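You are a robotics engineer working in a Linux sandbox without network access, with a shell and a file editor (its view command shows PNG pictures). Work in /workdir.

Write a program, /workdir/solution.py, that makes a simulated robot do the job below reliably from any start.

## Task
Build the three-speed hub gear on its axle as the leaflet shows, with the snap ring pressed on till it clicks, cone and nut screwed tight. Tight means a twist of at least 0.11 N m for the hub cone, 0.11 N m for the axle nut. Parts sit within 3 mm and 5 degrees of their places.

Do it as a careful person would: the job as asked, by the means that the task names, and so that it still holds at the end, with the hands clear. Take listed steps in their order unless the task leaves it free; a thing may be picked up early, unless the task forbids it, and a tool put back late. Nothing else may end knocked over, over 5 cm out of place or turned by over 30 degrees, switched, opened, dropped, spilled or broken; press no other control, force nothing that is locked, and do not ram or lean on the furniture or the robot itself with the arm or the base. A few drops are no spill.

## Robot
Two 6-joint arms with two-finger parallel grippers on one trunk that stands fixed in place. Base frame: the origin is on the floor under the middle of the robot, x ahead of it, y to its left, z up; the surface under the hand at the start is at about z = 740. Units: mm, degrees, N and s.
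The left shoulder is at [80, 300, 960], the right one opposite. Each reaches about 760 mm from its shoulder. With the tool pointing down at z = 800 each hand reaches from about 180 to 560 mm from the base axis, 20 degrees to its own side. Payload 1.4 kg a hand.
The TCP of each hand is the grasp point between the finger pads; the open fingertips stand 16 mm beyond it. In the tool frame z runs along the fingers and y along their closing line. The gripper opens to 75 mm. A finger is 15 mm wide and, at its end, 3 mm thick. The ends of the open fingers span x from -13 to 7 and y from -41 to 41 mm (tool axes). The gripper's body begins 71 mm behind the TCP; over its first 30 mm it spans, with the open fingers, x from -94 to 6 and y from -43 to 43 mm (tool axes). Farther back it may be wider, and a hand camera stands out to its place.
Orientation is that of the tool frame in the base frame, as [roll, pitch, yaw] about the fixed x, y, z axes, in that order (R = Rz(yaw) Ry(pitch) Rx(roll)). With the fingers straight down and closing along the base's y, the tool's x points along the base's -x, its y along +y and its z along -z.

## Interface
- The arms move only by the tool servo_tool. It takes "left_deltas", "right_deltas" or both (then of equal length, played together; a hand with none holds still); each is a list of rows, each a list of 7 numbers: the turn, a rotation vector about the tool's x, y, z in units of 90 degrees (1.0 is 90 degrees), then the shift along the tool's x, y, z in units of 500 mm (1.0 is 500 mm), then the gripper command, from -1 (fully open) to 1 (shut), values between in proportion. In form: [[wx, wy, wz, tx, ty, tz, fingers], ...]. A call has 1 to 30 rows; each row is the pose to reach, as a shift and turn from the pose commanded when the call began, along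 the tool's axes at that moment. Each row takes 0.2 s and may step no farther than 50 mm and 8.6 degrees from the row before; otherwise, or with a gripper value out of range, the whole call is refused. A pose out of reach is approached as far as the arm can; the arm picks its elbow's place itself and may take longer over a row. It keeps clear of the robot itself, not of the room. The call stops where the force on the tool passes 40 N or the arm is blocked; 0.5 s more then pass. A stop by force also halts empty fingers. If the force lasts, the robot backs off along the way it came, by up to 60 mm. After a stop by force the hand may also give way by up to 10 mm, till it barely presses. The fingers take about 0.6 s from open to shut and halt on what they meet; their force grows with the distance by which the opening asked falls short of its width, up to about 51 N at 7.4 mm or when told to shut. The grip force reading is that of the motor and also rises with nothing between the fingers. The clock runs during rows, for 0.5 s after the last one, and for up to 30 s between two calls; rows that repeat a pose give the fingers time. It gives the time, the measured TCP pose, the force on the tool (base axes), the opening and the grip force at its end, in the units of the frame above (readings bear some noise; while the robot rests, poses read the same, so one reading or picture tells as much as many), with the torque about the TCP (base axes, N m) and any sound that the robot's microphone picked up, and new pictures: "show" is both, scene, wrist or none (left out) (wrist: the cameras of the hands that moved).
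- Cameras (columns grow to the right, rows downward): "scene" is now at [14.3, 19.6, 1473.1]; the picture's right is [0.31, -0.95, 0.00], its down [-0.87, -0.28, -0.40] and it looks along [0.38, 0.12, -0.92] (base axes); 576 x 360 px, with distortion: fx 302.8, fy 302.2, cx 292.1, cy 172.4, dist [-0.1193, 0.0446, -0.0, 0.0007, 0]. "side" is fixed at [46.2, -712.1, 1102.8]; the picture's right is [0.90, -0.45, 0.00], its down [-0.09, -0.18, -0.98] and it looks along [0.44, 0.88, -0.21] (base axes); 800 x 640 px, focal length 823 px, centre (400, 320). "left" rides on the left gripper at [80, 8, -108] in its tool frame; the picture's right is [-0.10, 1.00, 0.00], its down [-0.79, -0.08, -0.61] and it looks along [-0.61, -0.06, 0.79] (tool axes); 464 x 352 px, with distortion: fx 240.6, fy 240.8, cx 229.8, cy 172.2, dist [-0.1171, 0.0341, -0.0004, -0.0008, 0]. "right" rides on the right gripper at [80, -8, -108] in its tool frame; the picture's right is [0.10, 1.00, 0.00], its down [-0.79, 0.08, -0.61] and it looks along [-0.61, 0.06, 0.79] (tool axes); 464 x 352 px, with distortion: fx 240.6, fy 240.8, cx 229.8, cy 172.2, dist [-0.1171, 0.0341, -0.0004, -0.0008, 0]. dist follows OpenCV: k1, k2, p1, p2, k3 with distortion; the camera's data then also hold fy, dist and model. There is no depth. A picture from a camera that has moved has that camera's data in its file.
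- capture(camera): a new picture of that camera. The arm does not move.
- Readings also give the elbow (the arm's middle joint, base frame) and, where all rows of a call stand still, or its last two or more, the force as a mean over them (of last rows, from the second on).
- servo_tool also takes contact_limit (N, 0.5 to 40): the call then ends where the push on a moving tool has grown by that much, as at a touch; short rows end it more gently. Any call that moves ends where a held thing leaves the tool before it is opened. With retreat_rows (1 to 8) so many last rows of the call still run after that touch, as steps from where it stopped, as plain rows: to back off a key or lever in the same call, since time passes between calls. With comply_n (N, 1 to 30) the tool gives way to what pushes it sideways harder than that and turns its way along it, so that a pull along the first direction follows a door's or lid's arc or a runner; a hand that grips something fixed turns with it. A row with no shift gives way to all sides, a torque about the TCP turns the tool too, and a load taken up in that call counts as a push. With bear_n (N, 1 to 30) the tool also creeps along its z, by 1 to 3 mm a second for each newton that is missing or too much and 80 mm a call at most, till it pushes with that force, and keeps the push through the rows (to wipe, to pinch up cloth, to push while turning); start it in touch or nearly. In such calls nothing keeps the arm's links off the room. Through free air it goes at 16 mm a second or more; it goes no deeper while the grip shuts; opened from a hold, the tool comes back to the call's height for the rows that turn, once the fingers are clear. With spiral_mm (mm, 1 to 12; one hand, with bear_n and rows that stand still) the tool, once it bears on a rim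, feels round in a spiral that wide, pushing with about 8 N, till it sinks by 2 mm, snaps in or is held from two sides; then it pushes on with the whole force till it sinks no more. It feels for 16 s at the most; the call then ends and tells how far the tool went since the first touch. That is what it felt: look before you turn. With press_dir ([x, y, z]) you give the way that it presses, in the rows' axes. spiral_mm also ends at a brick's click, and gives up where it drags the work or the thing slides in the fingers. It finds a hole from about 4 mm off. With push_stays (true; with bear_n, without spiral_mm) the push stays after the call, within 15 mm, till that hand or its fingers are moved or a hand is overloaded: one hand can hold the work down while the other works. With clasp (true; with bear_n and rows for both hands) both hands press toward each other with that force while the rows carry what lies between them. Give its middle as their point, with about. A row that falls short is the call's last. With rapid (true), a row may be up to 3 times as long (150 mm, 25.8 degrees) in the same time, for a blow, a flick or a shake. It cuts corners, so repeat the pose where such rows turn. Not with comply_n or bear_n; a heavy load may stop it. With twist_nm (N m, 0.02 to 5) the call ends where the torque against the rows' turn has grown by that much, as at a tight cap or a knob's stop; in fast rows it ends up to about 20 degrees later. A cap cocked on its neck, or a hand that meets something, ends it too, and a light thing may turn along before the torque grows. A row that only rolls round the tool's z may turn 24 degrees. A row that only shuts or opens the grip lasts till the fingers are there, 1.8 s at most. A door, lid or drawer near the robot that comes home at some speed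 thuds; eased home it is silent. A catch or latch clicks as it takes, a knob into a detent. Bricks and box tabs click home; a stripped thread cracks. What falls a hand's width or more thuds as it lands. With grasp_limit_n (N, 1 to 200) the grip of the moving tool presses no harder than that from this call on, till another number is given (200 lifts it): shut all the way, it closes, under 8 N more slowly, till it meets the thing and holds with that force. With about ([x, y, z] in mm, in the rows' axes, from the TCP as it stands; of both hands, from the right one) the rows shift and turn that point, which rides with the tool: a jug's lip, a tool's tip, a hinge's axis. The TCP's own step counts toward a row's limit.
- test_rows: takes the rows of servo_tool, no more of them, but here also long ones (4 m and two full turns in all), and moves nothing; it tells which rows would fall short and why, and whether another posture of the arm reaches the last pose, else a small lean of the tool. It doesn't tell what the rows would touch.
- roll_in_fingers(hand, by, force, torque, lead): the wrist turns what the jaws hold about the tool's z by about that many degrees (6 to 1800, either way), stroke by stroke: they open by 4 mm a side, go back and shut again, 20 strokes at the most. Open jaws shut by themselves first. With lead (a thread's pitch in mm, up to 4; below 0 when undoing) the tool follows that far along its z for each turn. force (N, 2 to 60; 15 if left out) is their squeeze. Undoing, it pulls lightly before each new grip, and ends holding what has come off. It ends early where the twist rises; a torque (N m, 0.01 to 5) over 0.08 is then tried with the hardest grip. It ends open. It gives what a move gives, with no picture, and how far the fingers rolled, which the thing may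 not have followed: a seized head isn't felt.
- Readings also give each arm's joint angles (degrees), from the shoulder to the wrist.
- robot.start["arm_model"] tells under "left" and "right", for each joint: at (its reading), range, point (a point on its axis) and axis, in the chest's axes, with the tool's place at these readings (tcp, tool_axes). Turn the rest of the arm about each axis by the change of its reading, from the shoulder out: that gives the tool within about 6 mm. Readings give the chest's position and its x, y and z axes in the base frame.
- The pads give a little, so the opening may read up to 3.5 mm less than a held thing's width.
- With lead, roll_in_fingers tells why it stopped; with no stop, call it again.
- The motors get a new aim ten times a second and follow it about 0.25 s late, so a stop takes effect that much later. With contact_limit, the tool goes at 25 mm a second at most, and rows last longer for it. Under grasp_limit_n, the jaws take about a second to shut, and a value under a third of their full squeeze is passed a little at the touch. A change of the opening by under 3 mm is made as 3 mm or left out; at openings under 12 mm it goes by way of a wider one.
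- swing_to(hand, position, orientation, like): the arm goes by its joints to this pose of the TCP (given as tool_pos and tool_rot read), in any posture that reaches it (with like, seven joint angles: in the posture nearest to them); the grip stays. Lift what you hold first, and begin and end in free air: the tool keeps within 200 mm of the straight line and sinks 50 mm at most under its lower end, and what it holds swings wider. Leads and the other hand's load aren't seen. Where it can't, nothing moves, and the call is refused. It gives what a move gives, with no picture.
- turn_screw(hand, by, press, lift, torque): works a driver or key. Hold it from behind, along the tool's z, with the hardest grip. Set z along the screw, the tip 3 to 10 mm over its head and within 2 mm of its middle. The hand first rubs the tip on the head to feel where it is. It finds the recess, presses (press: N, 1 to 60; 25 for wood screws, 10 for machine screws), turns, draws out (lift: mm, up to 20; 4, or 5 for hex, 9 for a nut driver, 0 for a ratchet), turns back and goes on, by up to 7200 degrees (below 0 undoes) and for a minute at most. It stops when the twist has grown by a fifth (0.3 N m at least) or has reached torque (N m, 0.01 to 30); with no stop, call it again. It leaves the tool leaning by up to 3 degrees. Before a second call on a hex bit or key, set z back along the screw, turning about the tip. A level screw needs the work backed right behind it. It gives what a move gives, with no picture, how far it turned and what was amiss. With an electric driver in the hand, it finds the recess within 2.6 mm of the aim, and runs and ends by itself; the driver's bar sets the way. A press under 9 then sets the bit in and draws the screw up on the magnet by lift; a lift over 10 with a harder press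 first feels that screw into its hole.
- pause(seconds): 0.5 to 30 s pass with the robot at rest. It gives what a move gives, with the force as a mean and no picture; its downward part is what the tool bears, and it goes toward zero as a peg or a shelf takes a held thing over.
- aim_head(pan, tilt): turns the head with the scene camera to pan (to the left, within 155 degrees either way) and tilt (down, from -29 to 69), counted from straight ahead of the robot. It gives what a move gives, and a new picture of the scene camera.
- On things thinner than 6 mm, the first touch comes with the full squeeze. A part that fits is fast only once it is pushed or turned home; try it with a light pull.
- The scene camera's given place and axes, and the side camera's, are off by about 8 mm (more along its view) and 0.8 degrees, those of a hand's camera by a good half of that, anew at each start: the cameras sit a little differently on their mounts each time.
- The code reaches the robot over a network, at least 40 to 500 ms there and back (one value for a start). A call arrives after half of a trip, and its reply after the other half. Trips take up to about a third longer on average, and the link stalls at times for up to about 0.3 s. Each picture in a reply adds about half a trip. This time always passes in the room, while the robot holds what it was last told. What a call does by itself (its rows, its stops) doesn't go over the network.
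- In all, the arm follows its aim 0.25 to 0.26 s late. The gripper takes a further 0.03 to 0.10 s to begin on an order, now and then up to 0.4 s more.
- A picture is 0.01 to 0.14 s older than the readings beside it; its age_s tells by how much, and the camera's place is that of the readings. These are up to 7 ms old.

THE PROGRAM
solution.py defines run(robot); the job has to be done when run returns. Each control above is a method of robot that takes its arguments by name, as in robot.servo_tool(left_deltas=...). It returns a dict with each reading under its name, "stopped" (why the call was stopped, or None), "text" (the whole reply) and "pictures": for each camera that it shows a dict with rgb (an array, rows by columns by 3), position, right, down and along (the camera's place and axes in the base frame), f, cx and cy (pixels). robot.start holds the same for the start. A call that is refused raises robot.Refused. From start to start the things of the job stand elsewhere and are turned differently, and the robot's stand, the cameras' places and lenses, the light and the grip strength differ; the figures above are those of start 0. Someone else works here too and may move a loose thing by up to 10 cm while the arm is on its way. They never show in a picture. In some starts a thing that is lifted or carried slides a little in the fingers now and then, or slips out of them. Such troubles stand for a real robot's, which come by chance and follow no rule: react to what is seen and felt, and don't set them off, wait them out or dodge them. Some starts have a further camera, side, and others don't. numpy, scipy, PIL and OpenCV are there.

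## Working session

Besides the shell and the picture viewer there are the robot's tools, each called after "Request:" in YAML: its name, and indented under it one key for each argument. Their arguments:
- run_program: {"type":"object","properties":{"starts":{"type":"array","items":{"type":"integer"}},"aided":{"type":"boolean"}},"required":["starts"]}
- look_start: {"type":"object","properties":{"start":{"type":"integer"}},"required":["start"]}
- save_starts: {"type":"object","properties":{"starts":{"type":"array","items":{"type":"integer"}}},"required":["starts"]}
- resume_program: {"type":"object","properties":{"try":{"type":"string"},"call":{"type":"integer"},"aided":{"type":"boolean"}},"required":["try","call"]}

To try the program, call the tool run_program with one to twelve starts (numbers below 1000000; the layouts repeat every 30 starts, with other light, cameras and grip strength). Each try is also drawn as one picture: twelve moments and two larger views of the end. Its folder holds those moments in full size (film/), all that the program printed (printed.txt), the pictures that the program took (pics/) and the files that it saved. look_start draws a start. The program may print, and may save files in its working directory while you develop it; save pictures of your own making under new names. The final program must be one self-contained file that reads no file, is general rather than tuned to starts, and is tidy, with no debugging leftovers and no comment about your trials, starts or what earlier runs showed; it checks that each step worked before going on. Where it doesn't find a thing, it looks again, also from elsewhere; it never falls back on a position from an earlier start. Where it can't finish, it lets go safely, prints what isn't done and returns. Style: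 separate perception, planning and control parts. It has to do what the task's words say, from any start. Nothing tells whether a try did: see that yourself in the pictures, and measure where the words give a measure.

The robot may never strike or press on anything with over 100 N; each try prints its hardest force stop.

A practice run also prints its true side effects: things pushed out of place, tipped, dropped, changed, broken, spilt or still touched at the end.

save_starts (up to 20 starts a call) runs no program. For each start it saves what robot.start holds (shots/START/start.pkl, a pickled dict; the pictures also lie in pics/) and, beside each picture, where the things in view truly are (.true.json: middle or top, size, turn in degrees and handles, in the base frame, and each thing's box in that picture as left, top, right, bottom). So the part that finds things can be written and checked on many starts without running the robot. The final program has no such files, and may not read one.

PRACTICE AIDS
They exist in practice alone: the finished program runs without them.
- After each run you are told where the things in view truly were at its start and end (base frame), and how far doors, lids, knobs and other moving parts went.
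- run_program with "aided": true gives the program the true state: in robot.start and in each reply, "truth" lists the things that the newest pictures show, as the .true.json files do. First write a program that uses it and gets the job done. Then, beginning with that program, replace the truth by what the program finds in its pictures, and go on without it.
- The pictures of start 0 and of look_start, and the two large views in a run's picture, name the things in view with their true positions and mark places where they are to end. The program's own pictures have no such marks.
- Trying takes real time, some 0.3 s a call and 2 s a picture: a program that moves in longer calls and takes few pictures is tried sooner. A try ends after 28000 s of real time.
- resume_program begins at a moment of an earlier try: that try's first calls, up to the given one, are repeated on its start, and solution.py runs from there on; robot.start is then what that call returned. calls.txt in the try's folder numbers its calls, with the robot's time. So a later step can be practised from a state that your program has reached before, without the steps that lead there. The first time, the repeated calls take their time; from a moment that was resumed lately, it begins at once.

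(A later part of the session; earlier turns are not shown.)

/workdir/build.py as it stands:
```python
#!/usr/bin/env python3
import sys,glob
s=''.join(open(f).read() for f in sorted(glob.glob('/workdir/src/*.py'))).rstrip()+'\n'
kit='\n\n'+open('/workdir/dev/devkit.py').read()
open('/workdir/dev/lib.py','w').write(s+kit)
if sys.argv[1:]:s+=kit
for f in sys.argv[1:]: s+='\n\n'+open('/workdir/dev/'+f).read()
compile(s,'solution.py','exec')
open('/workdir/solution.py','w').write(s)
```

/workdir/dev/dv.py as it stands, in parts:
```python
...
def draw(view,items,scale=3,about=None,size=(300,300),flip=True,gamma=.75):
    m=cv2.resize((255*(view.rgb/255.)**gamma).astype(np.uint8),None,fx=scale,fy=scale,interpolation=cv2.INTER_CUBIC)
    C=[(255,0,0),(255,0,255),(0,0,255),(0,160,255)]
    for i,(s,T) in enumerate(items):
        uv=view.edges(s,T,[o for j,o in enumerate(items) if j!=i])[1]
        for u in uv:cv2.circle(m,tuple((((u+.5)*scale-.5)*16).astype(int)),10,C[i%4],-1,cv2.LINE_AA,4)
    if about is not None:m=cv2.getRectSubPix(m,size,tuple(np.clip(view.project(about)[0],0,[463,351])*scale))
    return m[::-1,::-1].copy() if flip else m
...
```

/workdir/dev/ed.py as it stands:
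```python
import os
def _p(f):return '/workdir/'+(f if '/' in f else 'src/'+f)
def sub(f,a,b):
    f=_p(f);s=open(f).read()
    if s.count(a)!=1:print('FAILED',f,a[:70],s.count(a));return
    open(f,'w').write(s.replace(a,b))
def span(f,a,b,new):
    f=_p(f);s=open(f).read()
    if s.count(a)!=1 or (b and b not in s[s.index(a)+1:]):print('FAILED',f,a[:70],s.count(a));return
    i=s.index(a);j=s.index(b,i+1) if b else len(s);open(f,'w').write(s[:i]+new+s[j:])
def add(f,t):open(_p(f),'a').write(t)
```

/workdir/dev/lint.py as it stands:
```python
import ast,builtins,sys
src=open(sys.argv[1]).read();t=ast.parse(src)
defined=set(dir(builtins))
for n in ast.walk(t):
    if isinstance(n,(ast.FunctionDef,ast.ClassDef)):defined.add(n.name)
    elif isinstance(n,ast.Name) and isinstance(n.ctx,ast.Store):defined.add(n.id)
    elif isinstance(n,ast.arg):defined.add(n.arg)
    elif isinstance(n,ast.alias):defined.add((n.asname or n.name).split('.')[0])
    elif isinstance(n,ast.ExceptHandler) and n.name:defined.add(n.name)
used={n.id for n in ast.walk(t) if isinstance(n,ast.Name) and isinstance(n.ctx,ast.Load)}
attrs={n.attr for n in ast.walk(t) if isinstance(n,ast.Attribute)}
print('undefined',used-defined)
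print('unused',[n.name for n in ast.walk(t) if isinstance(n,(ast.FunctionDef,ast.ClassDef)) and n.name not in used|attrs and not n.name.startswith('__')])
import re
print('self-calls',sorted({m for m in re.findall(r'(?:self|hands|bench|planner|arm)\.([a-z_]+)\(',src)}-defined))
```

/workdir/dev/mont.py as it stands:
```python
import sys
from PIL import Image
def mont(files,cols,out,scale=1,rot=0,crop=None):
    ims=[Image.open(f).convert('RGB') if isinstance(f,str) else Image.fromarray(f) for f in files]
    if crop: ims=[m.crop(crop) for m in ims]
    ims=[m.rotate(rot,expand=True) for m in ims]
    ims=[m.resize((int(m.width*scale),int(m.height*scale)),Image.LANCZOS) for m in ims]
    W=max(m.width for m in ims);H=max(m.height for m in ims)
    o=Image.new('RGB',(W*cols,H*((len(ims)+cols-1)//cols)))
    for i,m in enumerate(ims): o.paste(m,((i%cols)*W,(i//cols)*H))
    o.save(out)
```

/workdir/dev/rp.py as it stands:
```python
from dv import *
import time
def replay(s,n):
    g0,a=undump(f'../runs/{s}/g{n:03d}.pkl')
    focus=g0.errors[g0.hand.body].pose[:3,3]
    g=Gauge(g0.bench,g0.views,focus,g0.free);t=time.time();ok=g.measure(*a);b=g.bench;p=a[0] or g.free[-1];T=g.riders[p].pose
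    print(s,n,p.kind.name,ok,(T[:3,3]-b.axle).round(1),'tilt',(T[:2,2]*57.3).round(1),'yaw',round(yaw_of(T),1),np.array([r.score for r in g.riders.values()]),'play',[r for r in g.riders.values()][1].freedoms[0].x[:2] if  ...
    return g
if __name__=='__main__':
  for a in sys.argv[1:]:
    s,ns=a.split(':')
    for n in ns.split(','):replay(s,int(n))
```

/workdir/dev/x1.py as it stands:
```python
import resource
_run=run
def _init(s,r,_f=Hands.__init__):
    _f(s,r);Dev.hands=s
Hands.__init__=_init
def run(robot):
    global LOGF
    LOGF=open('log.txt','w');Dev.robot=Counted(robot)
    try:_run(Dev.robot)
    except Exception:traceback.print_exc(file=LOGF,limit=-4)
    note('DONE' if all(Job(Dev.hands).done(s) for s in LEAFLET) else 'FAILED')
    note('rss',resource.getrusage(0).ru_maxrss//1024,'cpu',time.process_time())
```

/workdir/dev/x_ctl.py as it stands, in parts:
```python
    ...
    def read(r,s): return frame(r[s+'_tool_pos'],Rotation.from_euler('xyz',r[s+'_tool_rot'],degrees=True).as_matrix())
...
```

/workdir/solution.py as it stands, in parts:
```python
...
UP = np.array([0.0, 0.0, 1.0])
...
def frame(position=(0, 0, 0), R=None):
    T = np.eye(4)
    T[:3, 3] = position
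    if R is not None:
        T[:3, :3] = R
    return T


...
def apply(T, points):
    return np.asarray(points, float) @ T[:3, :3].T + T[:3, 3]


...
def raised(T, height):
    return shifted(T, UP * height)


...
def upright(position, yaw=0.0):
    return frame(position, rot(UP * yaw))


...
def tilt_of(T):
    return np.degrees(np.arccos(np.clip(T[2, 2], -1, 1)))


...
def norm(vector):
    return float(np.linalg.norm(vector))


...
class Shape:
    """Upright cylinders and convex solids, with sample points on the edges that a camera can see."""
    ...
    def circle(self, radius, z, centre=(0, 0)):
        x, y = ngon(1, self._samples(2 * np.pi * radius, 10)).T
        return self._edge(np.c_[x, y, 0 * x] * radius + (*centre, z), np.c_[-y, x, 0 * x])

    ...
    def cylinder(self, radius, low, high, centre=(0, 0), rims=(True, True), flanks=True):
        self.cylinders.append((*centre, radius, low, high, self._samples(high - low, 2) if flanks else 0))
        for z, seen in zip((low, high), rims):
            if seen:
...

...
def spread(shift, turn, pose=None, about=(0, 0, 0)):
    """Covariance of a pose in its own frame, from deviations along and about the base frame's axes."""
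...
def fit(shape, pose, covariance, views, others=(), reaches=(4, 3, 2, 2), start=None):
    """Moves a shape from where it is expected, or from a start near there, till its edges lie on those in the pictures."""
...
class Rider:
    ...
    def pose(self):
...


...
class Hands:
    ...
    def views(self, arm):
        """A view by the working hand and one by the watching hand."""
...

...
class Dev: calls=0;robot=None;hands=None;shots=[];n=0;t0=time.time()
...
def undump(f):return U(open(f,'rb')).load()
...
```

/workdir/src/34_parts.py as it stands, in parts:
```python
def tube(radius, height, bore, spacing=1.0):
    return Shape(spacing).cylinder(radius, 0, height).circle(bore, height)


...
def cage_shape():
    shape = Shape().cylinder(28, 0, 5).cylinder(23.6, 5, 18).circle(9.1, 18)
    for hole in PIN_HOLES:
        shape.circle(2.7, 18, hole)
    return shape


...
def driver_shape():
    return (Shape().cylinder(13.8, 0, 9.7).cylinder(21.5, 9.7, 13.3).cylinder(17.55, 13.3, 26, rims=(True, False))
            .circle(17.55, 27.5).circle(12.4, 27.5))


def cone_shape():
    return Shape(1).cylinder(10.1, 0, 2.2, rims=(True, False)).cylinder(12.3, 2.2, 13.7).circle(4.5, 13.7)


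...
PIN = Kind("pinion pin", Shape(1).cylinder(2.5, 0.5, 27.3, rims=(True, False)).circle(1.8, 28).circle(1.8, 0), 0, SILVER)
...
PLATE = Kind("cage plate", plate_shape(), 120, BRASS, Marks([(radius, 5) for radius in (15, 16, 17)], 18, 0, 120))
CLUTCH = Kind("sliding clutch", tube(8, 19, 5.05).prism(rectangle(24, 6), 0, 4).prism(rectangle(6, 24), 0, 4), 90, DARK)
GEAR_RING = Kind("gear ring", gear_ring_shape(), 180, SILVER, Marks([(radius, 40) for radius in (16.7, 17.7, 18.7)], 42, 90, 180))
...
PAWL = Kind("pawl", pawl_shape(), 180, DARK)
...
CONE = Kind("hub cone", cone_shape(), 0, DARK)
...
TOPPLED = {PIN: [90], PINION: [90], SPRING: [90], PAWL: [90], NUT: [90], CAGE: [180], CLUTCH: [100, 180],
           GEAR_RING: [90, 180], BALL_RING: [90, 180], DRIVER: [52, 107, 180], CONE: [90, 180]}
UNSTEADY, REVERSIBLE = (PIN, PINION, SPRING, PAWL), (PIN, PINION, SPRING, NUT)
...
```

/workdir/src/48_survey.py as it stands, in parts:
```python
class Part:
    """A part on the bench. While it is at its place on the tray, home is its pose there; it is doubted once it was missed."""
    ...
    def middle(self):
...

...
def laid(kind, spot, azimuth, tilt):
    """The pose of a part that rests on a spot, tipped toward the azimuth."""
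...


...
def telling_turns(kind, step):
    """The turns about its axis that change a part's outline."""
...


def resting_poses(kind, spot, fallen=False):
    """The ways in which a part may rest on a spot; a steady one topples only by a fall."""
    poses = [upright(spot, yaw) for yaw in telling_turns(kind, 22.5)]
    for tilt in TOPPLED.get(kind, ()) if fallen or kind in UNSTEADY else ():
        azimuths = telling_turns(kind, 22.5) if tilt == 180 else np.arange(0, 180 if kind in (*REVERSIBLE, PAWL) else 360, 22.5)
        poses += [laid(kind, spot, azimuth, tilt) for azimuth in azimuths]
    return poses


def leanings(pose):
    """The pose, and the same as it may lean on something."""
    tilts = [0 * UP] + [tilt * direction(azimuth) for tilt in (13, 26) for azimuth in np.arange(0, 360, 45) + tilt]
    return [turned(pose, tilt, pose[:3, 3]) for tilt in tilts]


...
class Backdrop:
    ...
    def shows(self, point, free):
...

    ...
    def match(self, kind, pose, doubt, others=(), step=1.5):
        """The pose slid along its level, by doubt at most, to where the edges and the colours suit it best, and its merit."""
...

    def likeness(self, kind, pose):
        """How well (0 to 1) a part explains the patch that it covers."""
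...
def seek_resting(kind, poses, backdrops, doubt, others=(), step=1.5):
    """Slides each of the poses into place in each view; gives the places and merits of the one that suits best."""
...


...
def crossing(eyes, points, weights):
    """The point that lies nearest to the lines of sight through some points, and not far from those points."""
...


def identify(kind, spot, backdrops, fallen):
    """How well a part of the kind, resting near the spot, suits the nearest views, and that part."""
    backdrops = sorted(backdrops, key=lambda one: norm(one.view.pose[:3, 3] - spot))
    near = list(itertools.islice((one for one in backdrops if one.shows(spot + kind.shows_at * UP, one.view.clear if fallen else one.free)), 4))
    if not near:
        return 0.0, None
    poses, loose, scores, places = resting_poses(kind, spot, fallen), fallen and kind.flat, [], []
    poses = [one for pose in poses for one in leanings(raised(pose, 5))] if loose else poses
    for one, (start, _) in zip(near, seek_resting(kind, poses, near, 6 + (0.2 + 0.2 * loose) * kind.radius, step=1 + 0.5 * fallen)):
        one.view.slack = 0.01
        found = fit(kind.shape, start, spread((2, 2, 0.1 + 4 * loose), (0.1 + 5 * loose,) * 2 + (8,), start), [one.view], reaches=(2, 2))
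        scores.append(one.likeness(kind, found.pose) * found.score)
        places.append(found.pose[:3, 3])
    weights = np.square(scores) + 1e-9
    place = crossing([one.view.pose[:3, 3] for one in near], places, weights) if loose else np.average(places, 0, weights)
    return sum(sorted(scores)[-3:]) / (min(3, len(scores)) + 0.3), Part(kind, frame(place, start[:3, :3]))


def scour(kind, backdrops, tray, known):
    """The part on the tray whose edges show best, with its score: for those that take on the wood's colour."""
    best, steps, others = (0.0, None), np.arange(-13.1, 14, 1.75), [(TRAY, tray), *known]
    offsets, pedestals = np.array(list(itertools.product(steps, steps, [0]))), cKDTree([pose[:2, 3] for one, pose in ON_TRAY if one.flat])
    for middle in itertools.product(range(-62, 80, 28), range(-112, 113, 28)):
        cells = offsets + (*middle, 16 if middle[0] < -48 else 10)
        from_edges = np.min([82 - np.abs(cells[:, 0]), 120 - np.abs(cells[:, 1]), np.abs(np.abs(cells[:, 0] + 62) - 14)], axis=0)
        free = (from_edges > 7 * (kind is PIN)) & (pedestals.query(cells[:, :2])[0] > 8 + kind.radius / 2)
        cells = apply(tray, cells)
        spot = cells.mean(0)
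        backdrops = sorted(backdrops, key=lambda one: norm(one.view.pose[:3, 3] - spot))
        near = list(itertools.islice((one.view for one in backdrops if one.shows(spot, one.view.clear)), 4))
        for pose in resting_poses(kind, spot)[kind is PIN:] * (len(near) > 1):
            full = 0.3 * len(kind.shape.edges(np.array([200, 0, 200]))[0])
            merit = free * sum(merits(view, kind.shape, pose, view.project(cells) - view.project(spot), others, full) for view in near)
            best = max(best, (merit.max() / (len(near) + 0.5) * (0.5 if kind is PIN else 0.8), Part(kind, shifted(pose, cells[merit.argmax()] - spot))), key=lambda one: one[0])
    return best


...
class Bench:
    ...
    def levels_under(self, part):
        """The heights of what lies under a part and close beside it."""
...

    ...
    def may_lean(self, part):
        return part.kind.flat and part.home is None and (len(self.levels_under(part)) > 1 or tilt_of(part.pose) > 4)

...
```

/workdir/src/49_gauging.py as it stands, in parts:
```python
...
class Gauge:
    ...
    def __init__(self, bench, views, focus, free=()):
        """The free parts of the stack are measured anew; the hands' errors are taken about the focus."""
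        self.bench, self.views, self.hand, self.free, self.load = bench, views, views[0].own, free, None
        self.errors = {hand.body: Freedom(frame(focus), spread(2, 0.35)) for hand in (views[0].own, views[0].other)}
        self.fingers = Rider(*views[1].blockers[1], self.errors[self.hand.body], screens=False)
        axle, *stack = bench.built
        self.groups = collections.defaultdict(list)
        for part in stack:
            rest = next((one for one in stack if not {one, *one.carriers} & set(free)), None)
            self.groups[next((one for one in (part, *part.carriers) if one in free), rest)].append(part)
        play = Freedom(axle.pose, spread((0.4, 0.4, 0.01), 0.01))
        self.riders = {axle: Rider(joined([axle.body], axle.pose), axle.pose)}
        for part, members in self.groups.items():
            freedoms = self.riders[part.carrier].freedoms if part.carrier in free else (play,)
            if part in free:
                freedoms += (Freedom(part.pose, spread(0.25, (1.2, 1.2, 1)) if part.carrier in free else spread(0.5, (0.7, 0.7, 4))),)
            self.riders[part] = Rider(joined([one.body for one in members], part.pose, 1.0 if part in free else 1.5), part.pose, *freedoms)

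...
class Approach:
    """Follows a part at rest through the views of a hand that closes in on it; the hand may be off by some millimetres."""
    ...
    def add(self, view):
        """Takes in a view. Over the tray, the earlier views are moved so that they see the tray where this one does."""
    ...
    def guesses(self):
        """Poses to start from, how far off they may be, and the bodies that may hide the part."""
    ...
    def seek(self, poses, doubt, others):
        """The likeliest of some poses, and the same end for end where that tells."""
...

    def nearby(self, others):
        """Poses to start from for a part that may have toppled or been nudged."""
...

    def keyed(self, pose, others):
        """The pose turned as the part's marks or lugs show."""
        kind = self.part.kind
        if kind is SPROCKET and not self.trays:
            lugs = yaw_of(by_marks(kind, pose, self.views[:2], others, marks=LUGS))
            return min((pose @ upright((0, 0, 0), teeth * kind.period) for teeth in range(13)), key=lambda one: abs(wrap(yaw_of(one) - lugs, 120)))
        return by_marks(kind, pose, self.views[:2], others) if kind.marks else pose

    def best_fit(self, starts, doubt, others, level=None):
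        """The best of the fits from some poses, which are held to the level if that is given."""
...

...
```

View /workdir/pics/a.png

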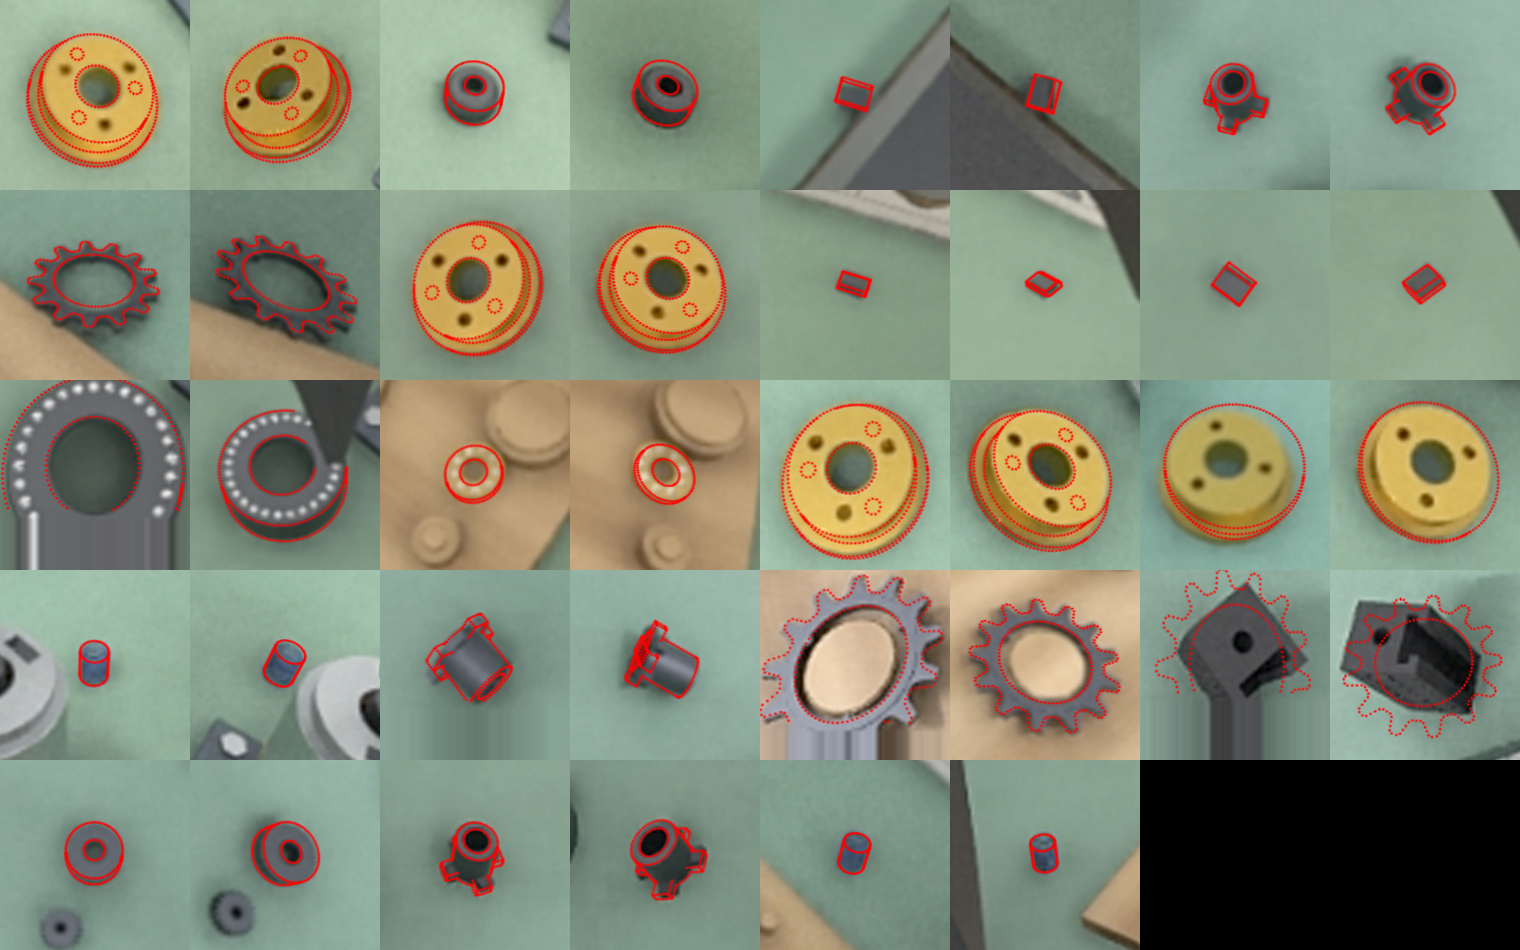

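View /workdir/pics/b.png

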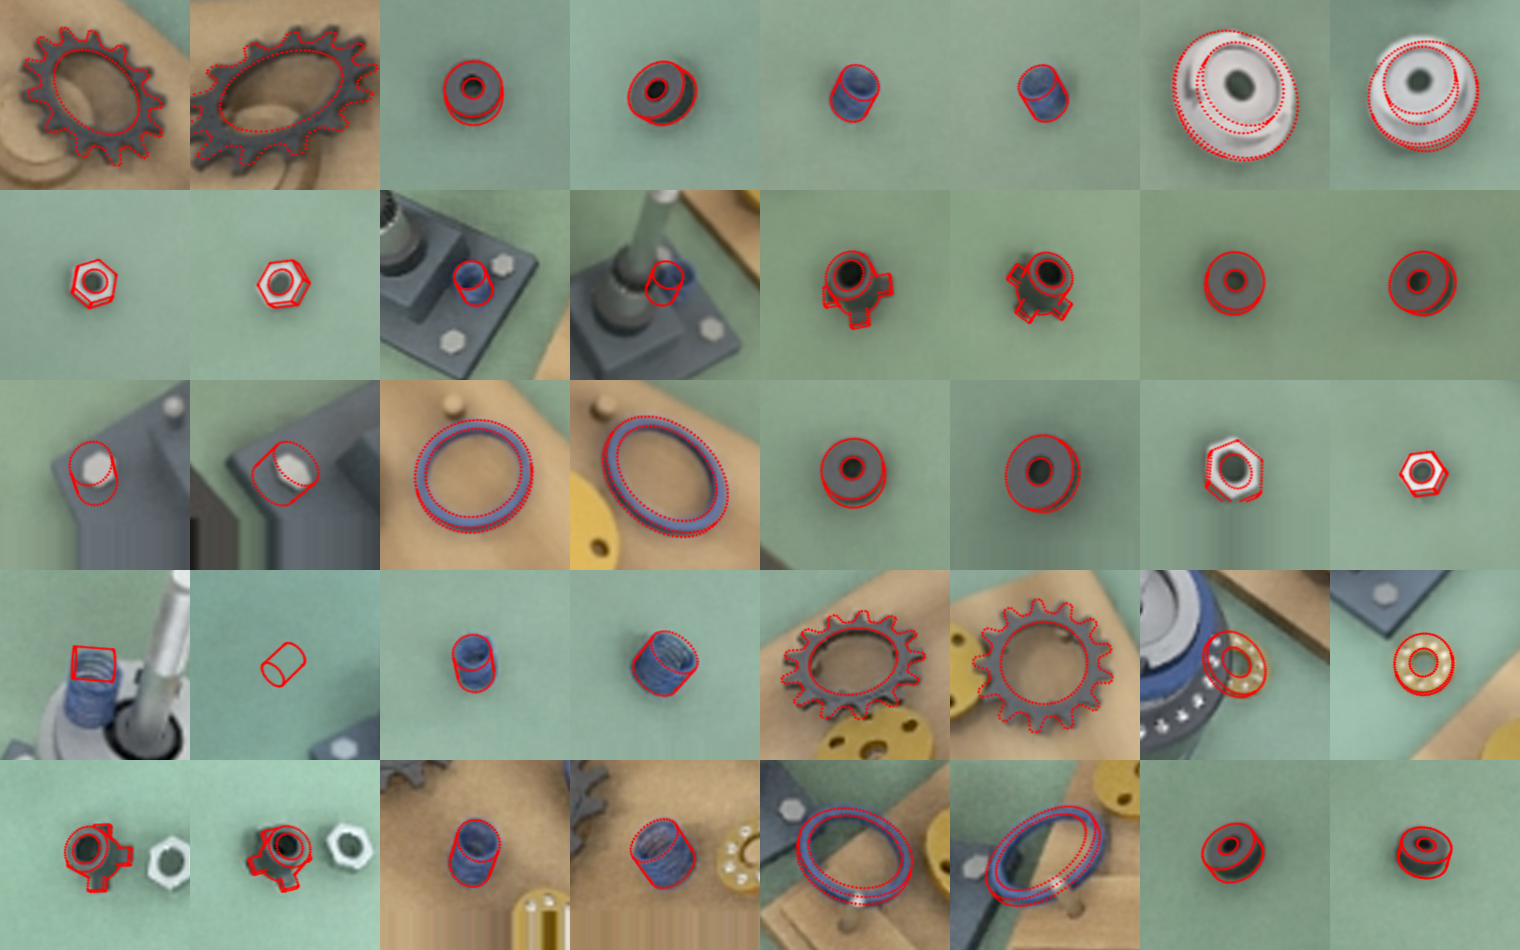

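```bash
cd /workdir/dev; cat > e.py <<'E'
from ed import *
f='34_parts.py'
sub(f,"    return Shape(spacing).cylinder(radius, 0, height).circle(bore, height)","    return Shape(spacing).cylinder(radius, 0, height).circle(bore, height)")
sub(f,".cylinder(23.6, 5, 18).circle(9.1, 18)",".cylinder(23.6, 5, 18).circle(9.1, 18).circle(9.1, 0)")
sub(f,"            .circle(17.55, 27.5).circle(12.4, 27.5))","            .circle(17.55, 27.5).circle(12.4, 27.5).circle(5.1, 0))")
sub(f,".cylinder(12.3, 2.2, 13.7).circle(4.5, 13.7)",".cylinder(12.3, 2.2, 13.7).circle(4.5, 13.7).circle(4.5, 0)")
sub(f,"tube(8, 19, 5.05).prism","tube(8, 19, 5.05).circle(5.05, 0).prism")
f='48_survey.py'
span(f,'def resting_poses(','def leanings','''def rests(kind, spot, fallen=False):
    """The poses in which a part may rest on a spot, grouped by their tilt; a steady part topples only by a fall."""
    groups = [[upright(spot, yaw) for yaw in telling_turns(kind, 22.5)]]
    for tilt in TOPPLED.get(kind, ()) if fallen or kind in UNSTEADY else ():
        azimuths = telling_turns(kind, 22.5) if tilt == 180 else np.arange(0, 180 if kind in (*REVERSIBLE, PAWL) else 360, 22.5)
        groups.append([laid(kind, spot, azimuth, tilt) for azimuth in azimuths])
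    return groups


''')
span(f,'def identify(','def scour(','''def appraise(kind, poses, backdrops, leaning):
    """How well a part in the likeliest of some poses suits the views, and that part."""
    scores, places, tilt = [], [], 0.1 + 5 * leaning
    for one, (start, _) in zip(backdrops, seek_resting(kind, poses, backdrops, 6 + (0.4 if leaning else 0.2) * kind.radius, step=1 + leaning / 2)):
        one.view.slack = 0.01
        found = fit(kind.shape, start, spread((2, 2, tilt), (tilt, tilt, 8), start), [one.view], reaches=(2, 2))
        scores.append(one.likeness(kind, found.pose) * found.score)
        places.append(found.pose[:3, 3])
    weights = np.square(scores) + 1e-9
    place = crossing([one.view.pose[:3, 3] for one in backdrops], places, weights) if leaning else np.average(places, 0, weights)
    return sum(sorted(scores)[-3:]) / (min(3, len(scores)) + 0.3), Part(kind, frame(place, start[:3, :3]))


def identify(kind, spot, backdrops, fallen):
    """How well a part of the kind, resting near the spot, suits the nearest views, and that part."""
    backdrops = sorted(backdrops, key=lambda one: norm(one.view.pose[:3, 3] - spot))
    near = list(itertools.islice((one for one in backdrops if one.shows(spot + kind.shows_at * UP, one.free)), 4))
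    if not near:
        return 0.0, None
    groups = rests(kind, spot, fallen)
    found = [appraise(kind, poses, near, False) for poses in (groups if fallen else [sum(groups, [])])]
    if fallen and kind.flat and found[0][0] > 0.012:
        score, part = appraise(kind, [one for pose in groups[0] for one in leanings(raised(pose, 5))], near, True)
        found.append((0.8 * score, part))
    return max(found, key=lambda one: one[0])


''')
sub(f,"for pose in resting_poses(kind, spot)[kind is PIN:] * (len(near) > 1):","for pose in rests(kind, spot)[-1] * (len(near) > 1):")
f='49_gauging.py'
span(f,"        groups = collections.defaultdict(list)\n        for pose in (pose","    def keyed",'''        groups = zip(*(rests(kind, spot, self.fallen) for spot in spots))
        return [start for group in groups for start in self.seek(sum(group, []), 7, others)]

''')
E
./py e.py; cd ..; ./build.py x1.py; cd dev; python lint.py ../solution.py | tail -3; cat > t33.py <<'E'
# replay the first close look after each drop
from dv import *
import re
ims=[]
for a in sys.argv[1:]:
    d,cp,sw=a.split(':');L=open(f'../runs/{d}/log.txt').read().split('\n');i=next(i for i,l in enumerate(L) if f'c{sw} stock' in l)
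    m=next((m for l in L[i:i+8] for m in [re.match(r'\[(\d+) c\d+\] locate',l)] if m),None)
    if not m:continue
    _,h=undump(f'../runs/{d}/cp_recovered{sw}.pkl');Dev.hands=h;tag,kind,pose,views,bodies=undump(f'../runs/{d}/n{int(m[1]):03d}.pkl');b=h.bench;b.falls={kind:0}
    if kind in UNSTEADY or len(views)!=2:continue
    part=min((p for p in b.loose if p.kind is kind),key=lambda p:norm(p.middle[:2]-pose[:2,3]),default=None)
    if part is None:continue
    A=Approach(b,part,views[0]);A.add(views[1]);t=time.time();st,doubt,others=A.guesses();f=A.best_fit(st,doubt,others,None if A.may_lean else A.level)
    R=[] if A.may_lean else [A.best_fit([s],(4,4,.5),others) for s in A.nearby(others)]
    print(d,kind.name,round(f.score,2),round(tilt_of(f.pose)),[(round(tilt_of(r.pose)),round(r.score,2)) for r in R],round(time.time()-t),flush=True)
    r=max([f]+R,key=lambda r:r.score);ims.append(draw(views[1],[(kind.shape,r.pose)],2,apply(r.pose,UP*kind.height/2),(190,190)))
mont(ims,8,os.environ.get('OUT','../pics/a.png'))
E
set -- $(cat drops.txt); rm -f ../pics/a.png ../pics/b.png; mkdir -p /tmp/w; (timeout 570 ./py t33.py ${@:1:19} > o1.txt 2>&1 &  OUT=../pics/b.png timeout 570 ./py t33.py ${@:20} > o2.txt 2>&1; wait); cat o1.txt o2.txt | cut -c1-170
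```

```text
undefined set()
unused ['persistent_id', 'reducer_override', 'persistent_load']
self-calls []
060_start32 planet cage 0.76 1 [(1, 0.76), (177, 0.41)] 1
060_start32 hub cone 0.56 0 [(0, 0.54), (90, 0.42), (90, 0.37), (180, 0.59)] 6
066_start12 sliding clutch 0.75 0 [(0, 0.74), (100, 0.25), (100, 0.21), (180, 0.35)] 9
066_start17 sprocket 0.81 11 [] 6
066_start176 planet cage 0.68 0 [(0, 0.68), (179, 0.2)] 1
066_start24 ball ring 0.73 1 [(0, 0.71), (90, 0.18), (90, 0.19), (180, 0.77)] 7
066_start29 planet cage 0.73 0 [(0, 0.73), (180, 0.24)] 1
066_start29 planet cage 0.73 0 [(0, 0.73), (178, 0.23)] 1
067_start12 sliding clutch 0.26 0 [(0, 0.26), (100, 0.52), (100, 0.24), (180, 0.26)] 9
067_start12 sprocket 0.85 0 [] 6
Traceback (most recent call last):
  File "/workdir/dev/t33.py", line 13, in <module>
    A=Approach(b,part,views[0]);A.add(views[1]);t=time.time();st,doubt,others=A.guesses();f=A.best_fit(st,doubt,others,None if A.may_lean else A.level)
                                                                              ~~~~~~~~~^^
  File "/workdir/dev/lib.py", line 1721, in guesses
    part, kind, others = self.part, self.part.kind, self.bench.bodies([self.part])[self.may_lean:]
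                                                    ~~~~~~~~~~~~~~~~~~~~~~~~~~~~~~^^^^^^^^^^^^^^^^
TypeError: slice indices must be integers or None or have an __index__ method
Traceback (most recent call last):
  File "/workdir/dev/t33.py", line 13, in <module>
    A=Approach(b,part,views[0]);A.add(views[1]);t=time.time();st,doubt,others=A.guesses();f=A.best_fit(st,doubt,others,None if A.may_lean else A.level)
                                                                              ~~~~~~~~~^^
  File "/workdir/dev/lib.py", line 1721, in guesses
    part, kind, others = self.part, self.part.kind, self.bench.bodies([self.part])[self.may_lean:]
                                                    ~~~~~~~~~~~~~~~~~~~~~~~~~~~~~~^^^^^^^^^^^^^^^^
TypeError: slice indices must be integers or None or have an __index__ method
```

```bash
cd /workdir/dev; cat > e.py <<'E'
from ed import *
sub('48_survey.py',"return part.kind.flat and part.home is None and (len(self.levels_under(part)) > 1 or tilt_of(part.pose) > 4)","return bool(part.kind.flat and part.home is None and (len(self.levels_under(part)) > 1 or tilt_of(part.pose) > 4))")
sub('34_parts.py',"BALL_RING: [90, 180]","BALL_RING: [90]")
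E
./py e.py; cd ..; ./build.py x1.py; cd dev; grep -n "hub cone" ../runs/060_start32/log.txt | head -12 | cut -c1-150; grep "locate hub cone\|locate sprocket driver" ../runs/067_start176/log.txt | cut -c1-120;  rm -f ../pics/a.png; N=$(grep -A9 "c1443 stock" ../runs/060_start32/log.txt | grep -o "^\[[0-9]*" | tr -d '[' | head -3); ./py - <<E
from dv import *
ims=[]
for n in "$N".split()[:3]:
    tag,kind,pose,views,bodies=undump(f'../runs/060_start32/n{int(n):03d}.pkl');c=apply(pose,UP*kind.height/2)
    for v in views[-1:] if ims else views:
        p=laid(CONE,np.r_[c[:2],pose[2,3]],0,180);v.slack=.01
        f=fit(CONE.shape,p,spread((3,3,1),.5),[v]);print(f.score)
        ims+=[draw(v,[],7,c,(370,370)),draw(v,[(CONE.shape,f.pose)],7,c,(370,370))]
mont(ims,4,'../pics/a.png')
E
```

```text
2:   c138 stock hub cone 0.6 [498.1  31.7 746.8] False 0.0
466:   c1339 way hub cone left 23.0 -4.5 1.6
467:[143 c1350] locate hub cone 0.82 [79.9 99.7  0.7] tilt [-0.  -0.1] yaw 0.0 [0.82]
469:[144 c1354] locate hub cone 0.83 [79.6 98.5  0.3] tilt [-0.1 -0. ] yaw 0.0 [0.83]
471:[145 c1357] locate hub cone 0.84 [79.7 98.4  0.1] tilt [-0.1  0. ] yaw 0.0 [0.84]
477:   c1443 stock hub cone 0.4 [464.1  29.6 746.9] False 0.0
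479:   c1443 way hub cone right 20.0 -15.3 -1.2
480:[146 c1452] locate hub cone 0.56 [45.3 94.6 -0.9] tilt [0.2 0. ] yaw -0.0 [0.56]
482:[147 c1457] locate hub cone 0.59 [45.9 93.9 -1.7] tilt [0.4 0.1] yaw 0.0 [0.59]
484:[148 c1460] locate hub cone 0.56 [45.1 93.8 -1.7] tilt [0.7 0.2] yaw 0.2 [0.56]
487:[149 c1472] gauge hub cone 0.51 [  1.7   1.7 157.2] tilt [3.6 2.7] yaw 8.1 | [0.63 0.72 0.51] 0.69 [ 4.9 -0.1 21.8]
491:   c1474 ENTER hub cone 146.7 [-0.9  0.3 -1.8] [0.5, 1.2, 9.1]
[1 c153] locate hub cone 0.74 [-45.1 -12.5   0.1] tilt [-0.3  0. ] yaw 0.0 0.0
[2 c157] locate hub cone 0.74 [-44.9 -12.2   0. ] tilt [-0.6 -0. ] yaw 0.2 0.0
[3 c160] locate hub cone 0.73 [-44.8 -12.2   0.2] tilt [-0.9 -0. ] yaw 0.1 0.0
[68 c816] locate sprocket driver 0.74 [-78.8  76.5  -0.7] tilt [-0.5 -0.2] yaw 0.0 0.0
[69 c820] locate sprocket driver 0.73 [-78.2  76.7  -0.2] tilt [-1.  -0.3] yaw 33.6 0.0
[70 c823] locate sprocket driver 0.72 [-77.9  76.7  -0.2] tilt [-1.1 -0.3] yaw 32.8 0.0
[71 c921] locate sprocket driver 0.73 [-65.2  86.6  -1. ] tilt [-0.6 -0.2] yaw 0.0 0.0
[72 c925] locate sprocket driver 0.72 [-64.9  87.1  -0.3] tilt [-1.  -0.4] yaw 32.1 0.0
[73 c928] locate sprocket driver 0.71 [-64.5  87.1  -0. ] tilt [-1.1 -0.4] yaw 34.1 0.0
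[101 c1141] locate hub cone 0.81 [-53.8 165.6   1.9] tilt [-0.   0.1] yaw -24.7 0.15
[102 c1145] locate hub cone 0.82 [-54.2 166.2   0.6] tilt [-0.1  0.2] yaw -24.7 0.15
[103 c1148] locate hub cone 0.83 [-54.4 166.8   0. ] tilt [-0.1  0.1] yaw -24.5 0.15  File "<stdin>", line 3
    for n in "146
             ^
SyntaxError: unterminated string literal (detected at line 3)
```

View /workdir/pics/a.png

```text
The path /workdir/pics/a.png does not exist. Please provide a valid path.
```

```bash
cd /workdir/dev; rm -f ../pics/a.png; ./py - <<E
from dv import *
ims=[]
for n in (146,147,143):
    tag,kind,pose,views,bodies=undump(f'../runs/060_start32/n{int(n):03d}.pkl');c=apply(pose,UP*kind.height/2)
    for v in views[-1:] if ims else views:
        p=laid(CONE,np.r_[c[:2],pose[2,3]],0,180);v.slack=.01
        f=fit(CONE.shape,p,spread((3,3,1),.5),[v]);print(f.score)
        ims+=[draw(v,[],7,c,(370,370)),draw(v,[(CONE.shape,f.pose)],7,c,(370,370))]
mont(ims,4,'../pics/a.png')
E
```

```text
0.6084901870277974
0.5730238773314753
0.5792422188035243
0.5758484569423113
```

View /workdir/pics/a.png

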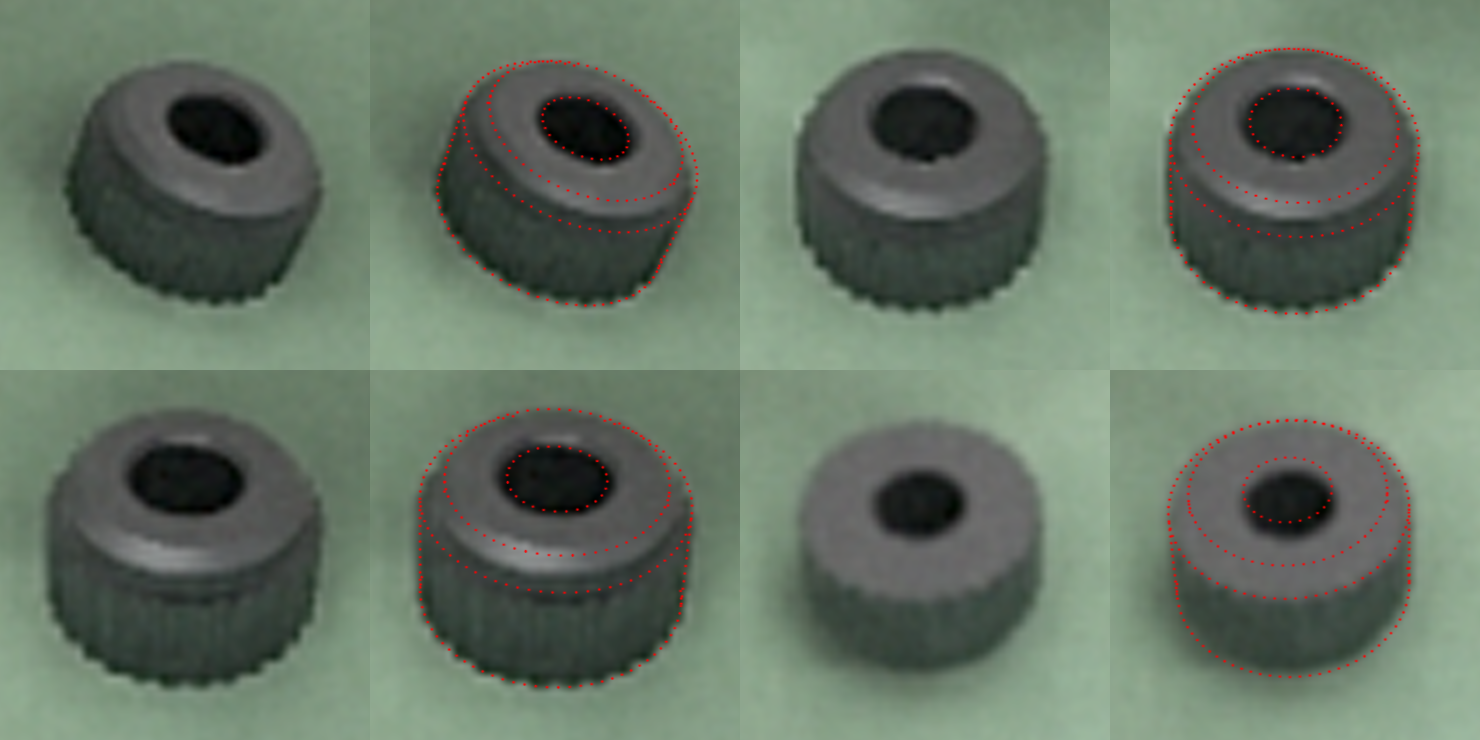

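```bash
cd /workdir/dev; cat > e.py <<'E'
from ed import *
span('34_parts.py',"    return Shape(1).cylinder(10.1, 0, 2.2","Marks = ",'''    return (Shape(1).cylinder(10.1, 0, 2.2, rims=(False, False)).cylinder(12.3, 2.2, 13.7)
            .circle(4.5, 13.7).circle(11.1, 0.9).circle(5.1, 0))


''')
E
./py e.py; cd ..; ./build.py x1.py; cd dev; set -- $(cat drops.txt); rm -f ../pics/a.png ../pics/b.png; (timeout 570 ./py t33.py ${@:2:1} ${@:16:10} > o1.txt 2>&1 &  OUT=../pics/b.png timeout 570 ./py t33.py ${@:26} ${@:10:1}> o2.txt 2>&1; wait); cat o1.txt o2.txt | cut -c1-170; grep -h "gauge hub cone" ../runs/066_start{12,17}/log.txt | cut -c1-100; N=$(grep "gauge hub cone" ../runs/066_start12/log.txt | grep -o "^\[[0-9]*" | tr -d '[' | paste -sd,); ./py rp.py 066_start12:$N | cut -c1-140
```

```text
060_start32 hub cone 0.59 0 [(0, 0.57), (90, 0.43), (90, 0.36), (180, 0.75)] 7
067_start12 sprocket 0.07 0 [(0, 0.02)] 2
067_start12 hub cone 0.87 0 [(0, 0.87), (90, 0.47), (90, 0.43), (180, 0.59)] 6
067_start17 sliding clutch 0.8 0 [(0, 0.8), (100, 0.28), (100, 0.18), (180, 0.4)] 9
067_start17 sprocket 0.1 0 [(0, 0.09)] 2
067_start17 hub cone 0.84 0 [(0, 0.84), (90, 0.44), (90, 0.37), (180, 0.6)] 6
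067_start176 sprocket driver 0.73 1 [(1, 0.73), (52, 0.33), (52, 0.34), (107, 0.32), (107, 0.33), (180, 0.51)] 13
067_start176 axle nut 0.71 0 [(0, 0.71), (90, 0.35)] 4
067_start178 sliding clutch 0.71 0 [(0, 0.71), (100, 0.24), (100, 0.22), (180, 0.33)] 9
067_start178 hub cone 0.82 0 [(0, 0.82), (90, 0.39), (90, 0.29), (180, 0.54)] 6
067_start24 snap ring 0.83 0 [(0, 0.82)] 1
067_start24 hub cone 0.86 0 [(0, 0.86), (90, 0.45), (90, 0.42), (180, 0.57)] 7
067_start24 axle nut 0.83 0 [(0, 0.83), (90, 0.42)] 4
067_start44 sprocket 0.07 0 [(0, 0.11)] 2
067_start44 ball race 0.59 0 [(0, 0.59)] 0
067_start49 sliding clutch 0.78 0 [(0, 0.78), (100, 0.25), (100, 0.19), (180, 0.4)] 9
067_start53 hub cone 0.85 0 [(0, 0.85), (90, 0.28), (90, 0.33), (180, 0.55)] 6
[171 c1642] gauge hub cone 0.74 [  1.2  -1.6 158. ] tilt [ 1.  -0.6] yaw -16.7 | [0.7  0.7  0.74] 0.
[172 c1650] gauge hub cone 0.76 [  0.3  -0.7 143.2] tilt [-0.1  0.2] yaw -16.7 | [0.73 0.71 0.76] 0.
[173 c1671] gauge hub cone 0.64 [ -0.2   0.2 126.1] tilt [-0.   0.1] yaw -16.7 | [0.7  0.66 0.64] 0.
[174 c1694] gauge hub cone 0.6 [ -0.4   0.1 125. ] tilt [0.1 0.1] yaw -91.8 | [0.68 0.68 0.6 ] 0.93 
[175 c1717] gauge hub cone 0.6 [ -0.6  -0.4 123.6] tilt [-0.  0.] yaw -91.8 | [0.68 0.68 0.6 ] 0.95 
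[176 c1740] gauge hub cone 0.69 [ -0.8  -0.7 122.6] tilt [0.1 0.1] yaw 14.2 | [0.7  0.69 0.69] 0.94 
[149 c1405] gauge hub cone 0.67 [ -1.3   1.4 150.5] tilt [-4.9  2.6] yaw -24.5 | [0.7  0.71 0.67] 0.
[150 c1410] gauge hub cone 0.64 [  0.2   0.2 142.1] tilt [-0.4  0.1] yaw -24.8 | [0.71 0.7  0.64] 0.
[151 c1431] gauge hub cone 0.67 [  0.2   0.3 126.3] tilt [0.  0.1] yaw -24.8 | [0.69 0.69 0.67] 0.85
[152 c1454] gauge hub cone 0.63 [  0.1   0.4 125.1] tilt [ 0. -0.] yaw -92.9 | [0.68 0.7  0.63] 0.84
[153 c1477] gauge hub cone 0.63 [ -0.3   0.2 123.8] tilt [0.1 0.1] yaw -92.8 | [0.66 0.7  0.63] 0.85
[154 c1500] gauge hub cone 0.69 [ -0.5  -0.1 122.8] tilt [0.1 0.1] yaw 19.6 | [0.68 0.71 0.69] 0.84 
066_start12 171 hub cone True [  1.4  -1.7 157.8] tilt [ 0.9 -1. ] yaw -16.6 [0.7  0.7  0.74] play [-0.09  0.08] [] 1.1
066_start12 172 hub cone True [  0.4  -0.7 143.1] tilt [-0.2 -0.1] yaw -16.7 [0.73 0.71 0.75] play [0.02 0.03] [] 1.1
066_start12 173 hub cone True [ -0.2   0.2 126.1] tilt [0.  0.1] yaw -16.7 [0.7  0.67 0.63] play [ 0.16 -0.28] [np.float64(-16.7)] 0.4
066_start12 174 hub cone True [ -0.4   0.  125. ] tilt [0.1 0.1] yaw -91.8 [0.69 0.68 0.59] play [ 0.03 -0.02] [np.float64(-91.8)] 0.4
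066_start12 175 hub cone True [ -0.6  -0.4 123.6] tilt [-0.  0.] yaw -91.8 [0.68 0.68 0.6 ] play [-0.03  0.16] [np.float64(-91.8)] 0.4
066_start12 176 hub cone True [ -0.8  -0.7 122.6] tilt [0.1 0.1] yaw 14.2 [0.7  0.69 0.68] play [-0.03  0.02] [np.float64(14.2)] 0.4
```

```bash
cd /workdir/runs; awk '/DROPPED clutch spring|SETBACK/{p=1} p' 067_start18/log.txt | grep -v "closing in\|checkpoint\|TEXT\|lined" | head -26 | cut -c1-130; echo; awk '/DROPPED clutch spring/{p=1} p' 067_start24/log.txt | grep -v "closing in\|checkpoint\|TEXT\|lined" | head -16 | cut -c1-130; grep "axle" 067_start{18,24}/log.txt | head -0; cd ../dev; ./py -c "
from dv import *
for d in('067_start18','067_start24'):
    _,h=undump(f'../runs/{d}/cp_survey.pkl');print(h.bench.axle)
"
```

```text
   c322 SETBACK the clutch spring is not where it was
   c405 stock clutch spring 0.6 [599.5 155.2 748.6] False 0.0
   c405 way clutch spring left 28.0 3.1 -2.1
[26 c415] locate clutch spring 0.81 [189.5  91.    0.9] tilt [-0.1  0.1] yaw -0.0 0.15
[27 c420] locate clutch spring 0.78 [189.6  89.9   0.6] tilt [-0.2  0.3] yaw -0.1 0.15
[28 c423] locate clutch spring 0.78 [189.5  89.9   0.4] tilt [-0.4  0.4] yaw 0.1 0.15
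   c424 gripped 12.2 14 14
   c427 DROPPED clutch spring [547.7 119.9 938.6]
   c428 SETBACK test drop
   c511 stock clutch spring 0.1 [545.1 120.1 748.6] False -6.7
   c511 way clutch spring left 28.0 -3.7 0.7
   c521 nearby 0.0 0.0 116.1 0.0
[29 c521] locate clutch spring 0.0 [133.6  59.3  -0. ] tilt [-0.  0.] yaw -6.7 0.0
   c521 SETBACK the clutch spring is not where it was
   c604 stock clutch spring 0.0 [545.1 120.1 748.6] False -6.7
   c604 way clutch spring left 28.0 -27.9 0.7
   c614 nearby 0.0 0.0 102.4 90.0
[30 c614] locate clutch spring 0.0 [137.7  50.2  -0. ] tilt [-0.  0.] yaw -6.7 0.0
   c614 SETBACK the clutch spring is not where it was
   c697 stock clutch spring 0.3 [633.7 136.1 748.6] False 0.0
   c697 way clutch spring left 38.0 28.3 -2.1
[31 c707] locate clutch spring 0.67 [221.7  68.5   1.9] tilt [-0.   0.1] yaw 0.0 0.15
[32 c711] locate clutch spring 0.69 [223.2  70.3   0.6] tilt [-0.1  0.2] yaw 0.0 0.15
[33 c714] locate clutch spring 0.65 [224.   70.6   0. ] tilt [-0.1  0.3] yaw 0.0 0.15
   c715 gripped 12.9 14 14
[34 c726] gauge clutch spring 0.71 [ -0.6  -0.4 156.4] tilt [ 0.8 -0.9] yaw -47.6 | [0.6  0.74 0.71] 0.9 [ 8.7 -0.1 24.9]

   c362 DROPPED clutch spring [421.7  95.  911.2]
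   c363 SETBACK test drop
   c446 stock clutch spring 0.1 [419.9  94.9 748.6] False -15.9
   c446 detour clutch spring left 42.0 -6.4 [416.1 194.3 763.4] 0.0 30
   c456 nearby 0.1 0.4 28.9 90.0
[28 c456] locate clutch spring 0.11 [-37.   33.9   0.2] tilt [-0.  0.] yaw -15.9 0.0
   c456 SETBACK the clutch spring is not where it was
   c539 stock clutch spring 0.3 [695.8 200.6 747. ] True -112.5
   c539 detour clutch spring left 38.0 1.4 [343.3 170.7 758.2] -91.4 30
[29 c549] locate clutch spring 0.73 [246.2 122.2   9.4] tilt [-50.5  27.1] yaw -118.2 0.15
[30 c553] locate clutch spring 0.72 [247.7 120.2   7.1] tilt [-50.3  27.4] yaw -118.6 0.15
[31 c556] locate clutch spring 0.7 [249.1 118.8   5.8] tilt [-50.2  27.7] yaw -118.9 0.15
   c557 gripped 12.6 14 14
   c564 down 4.0 [ 1.8 -1.5 -0.7]
   c565 down 3.0 [ 2.6 -1.4  0.1]
   c566 down 2.0 [ 1.8 -1.6  0.2]
[407.42  66.49 740.  ]
[453.04  76.78 740.  ]
```

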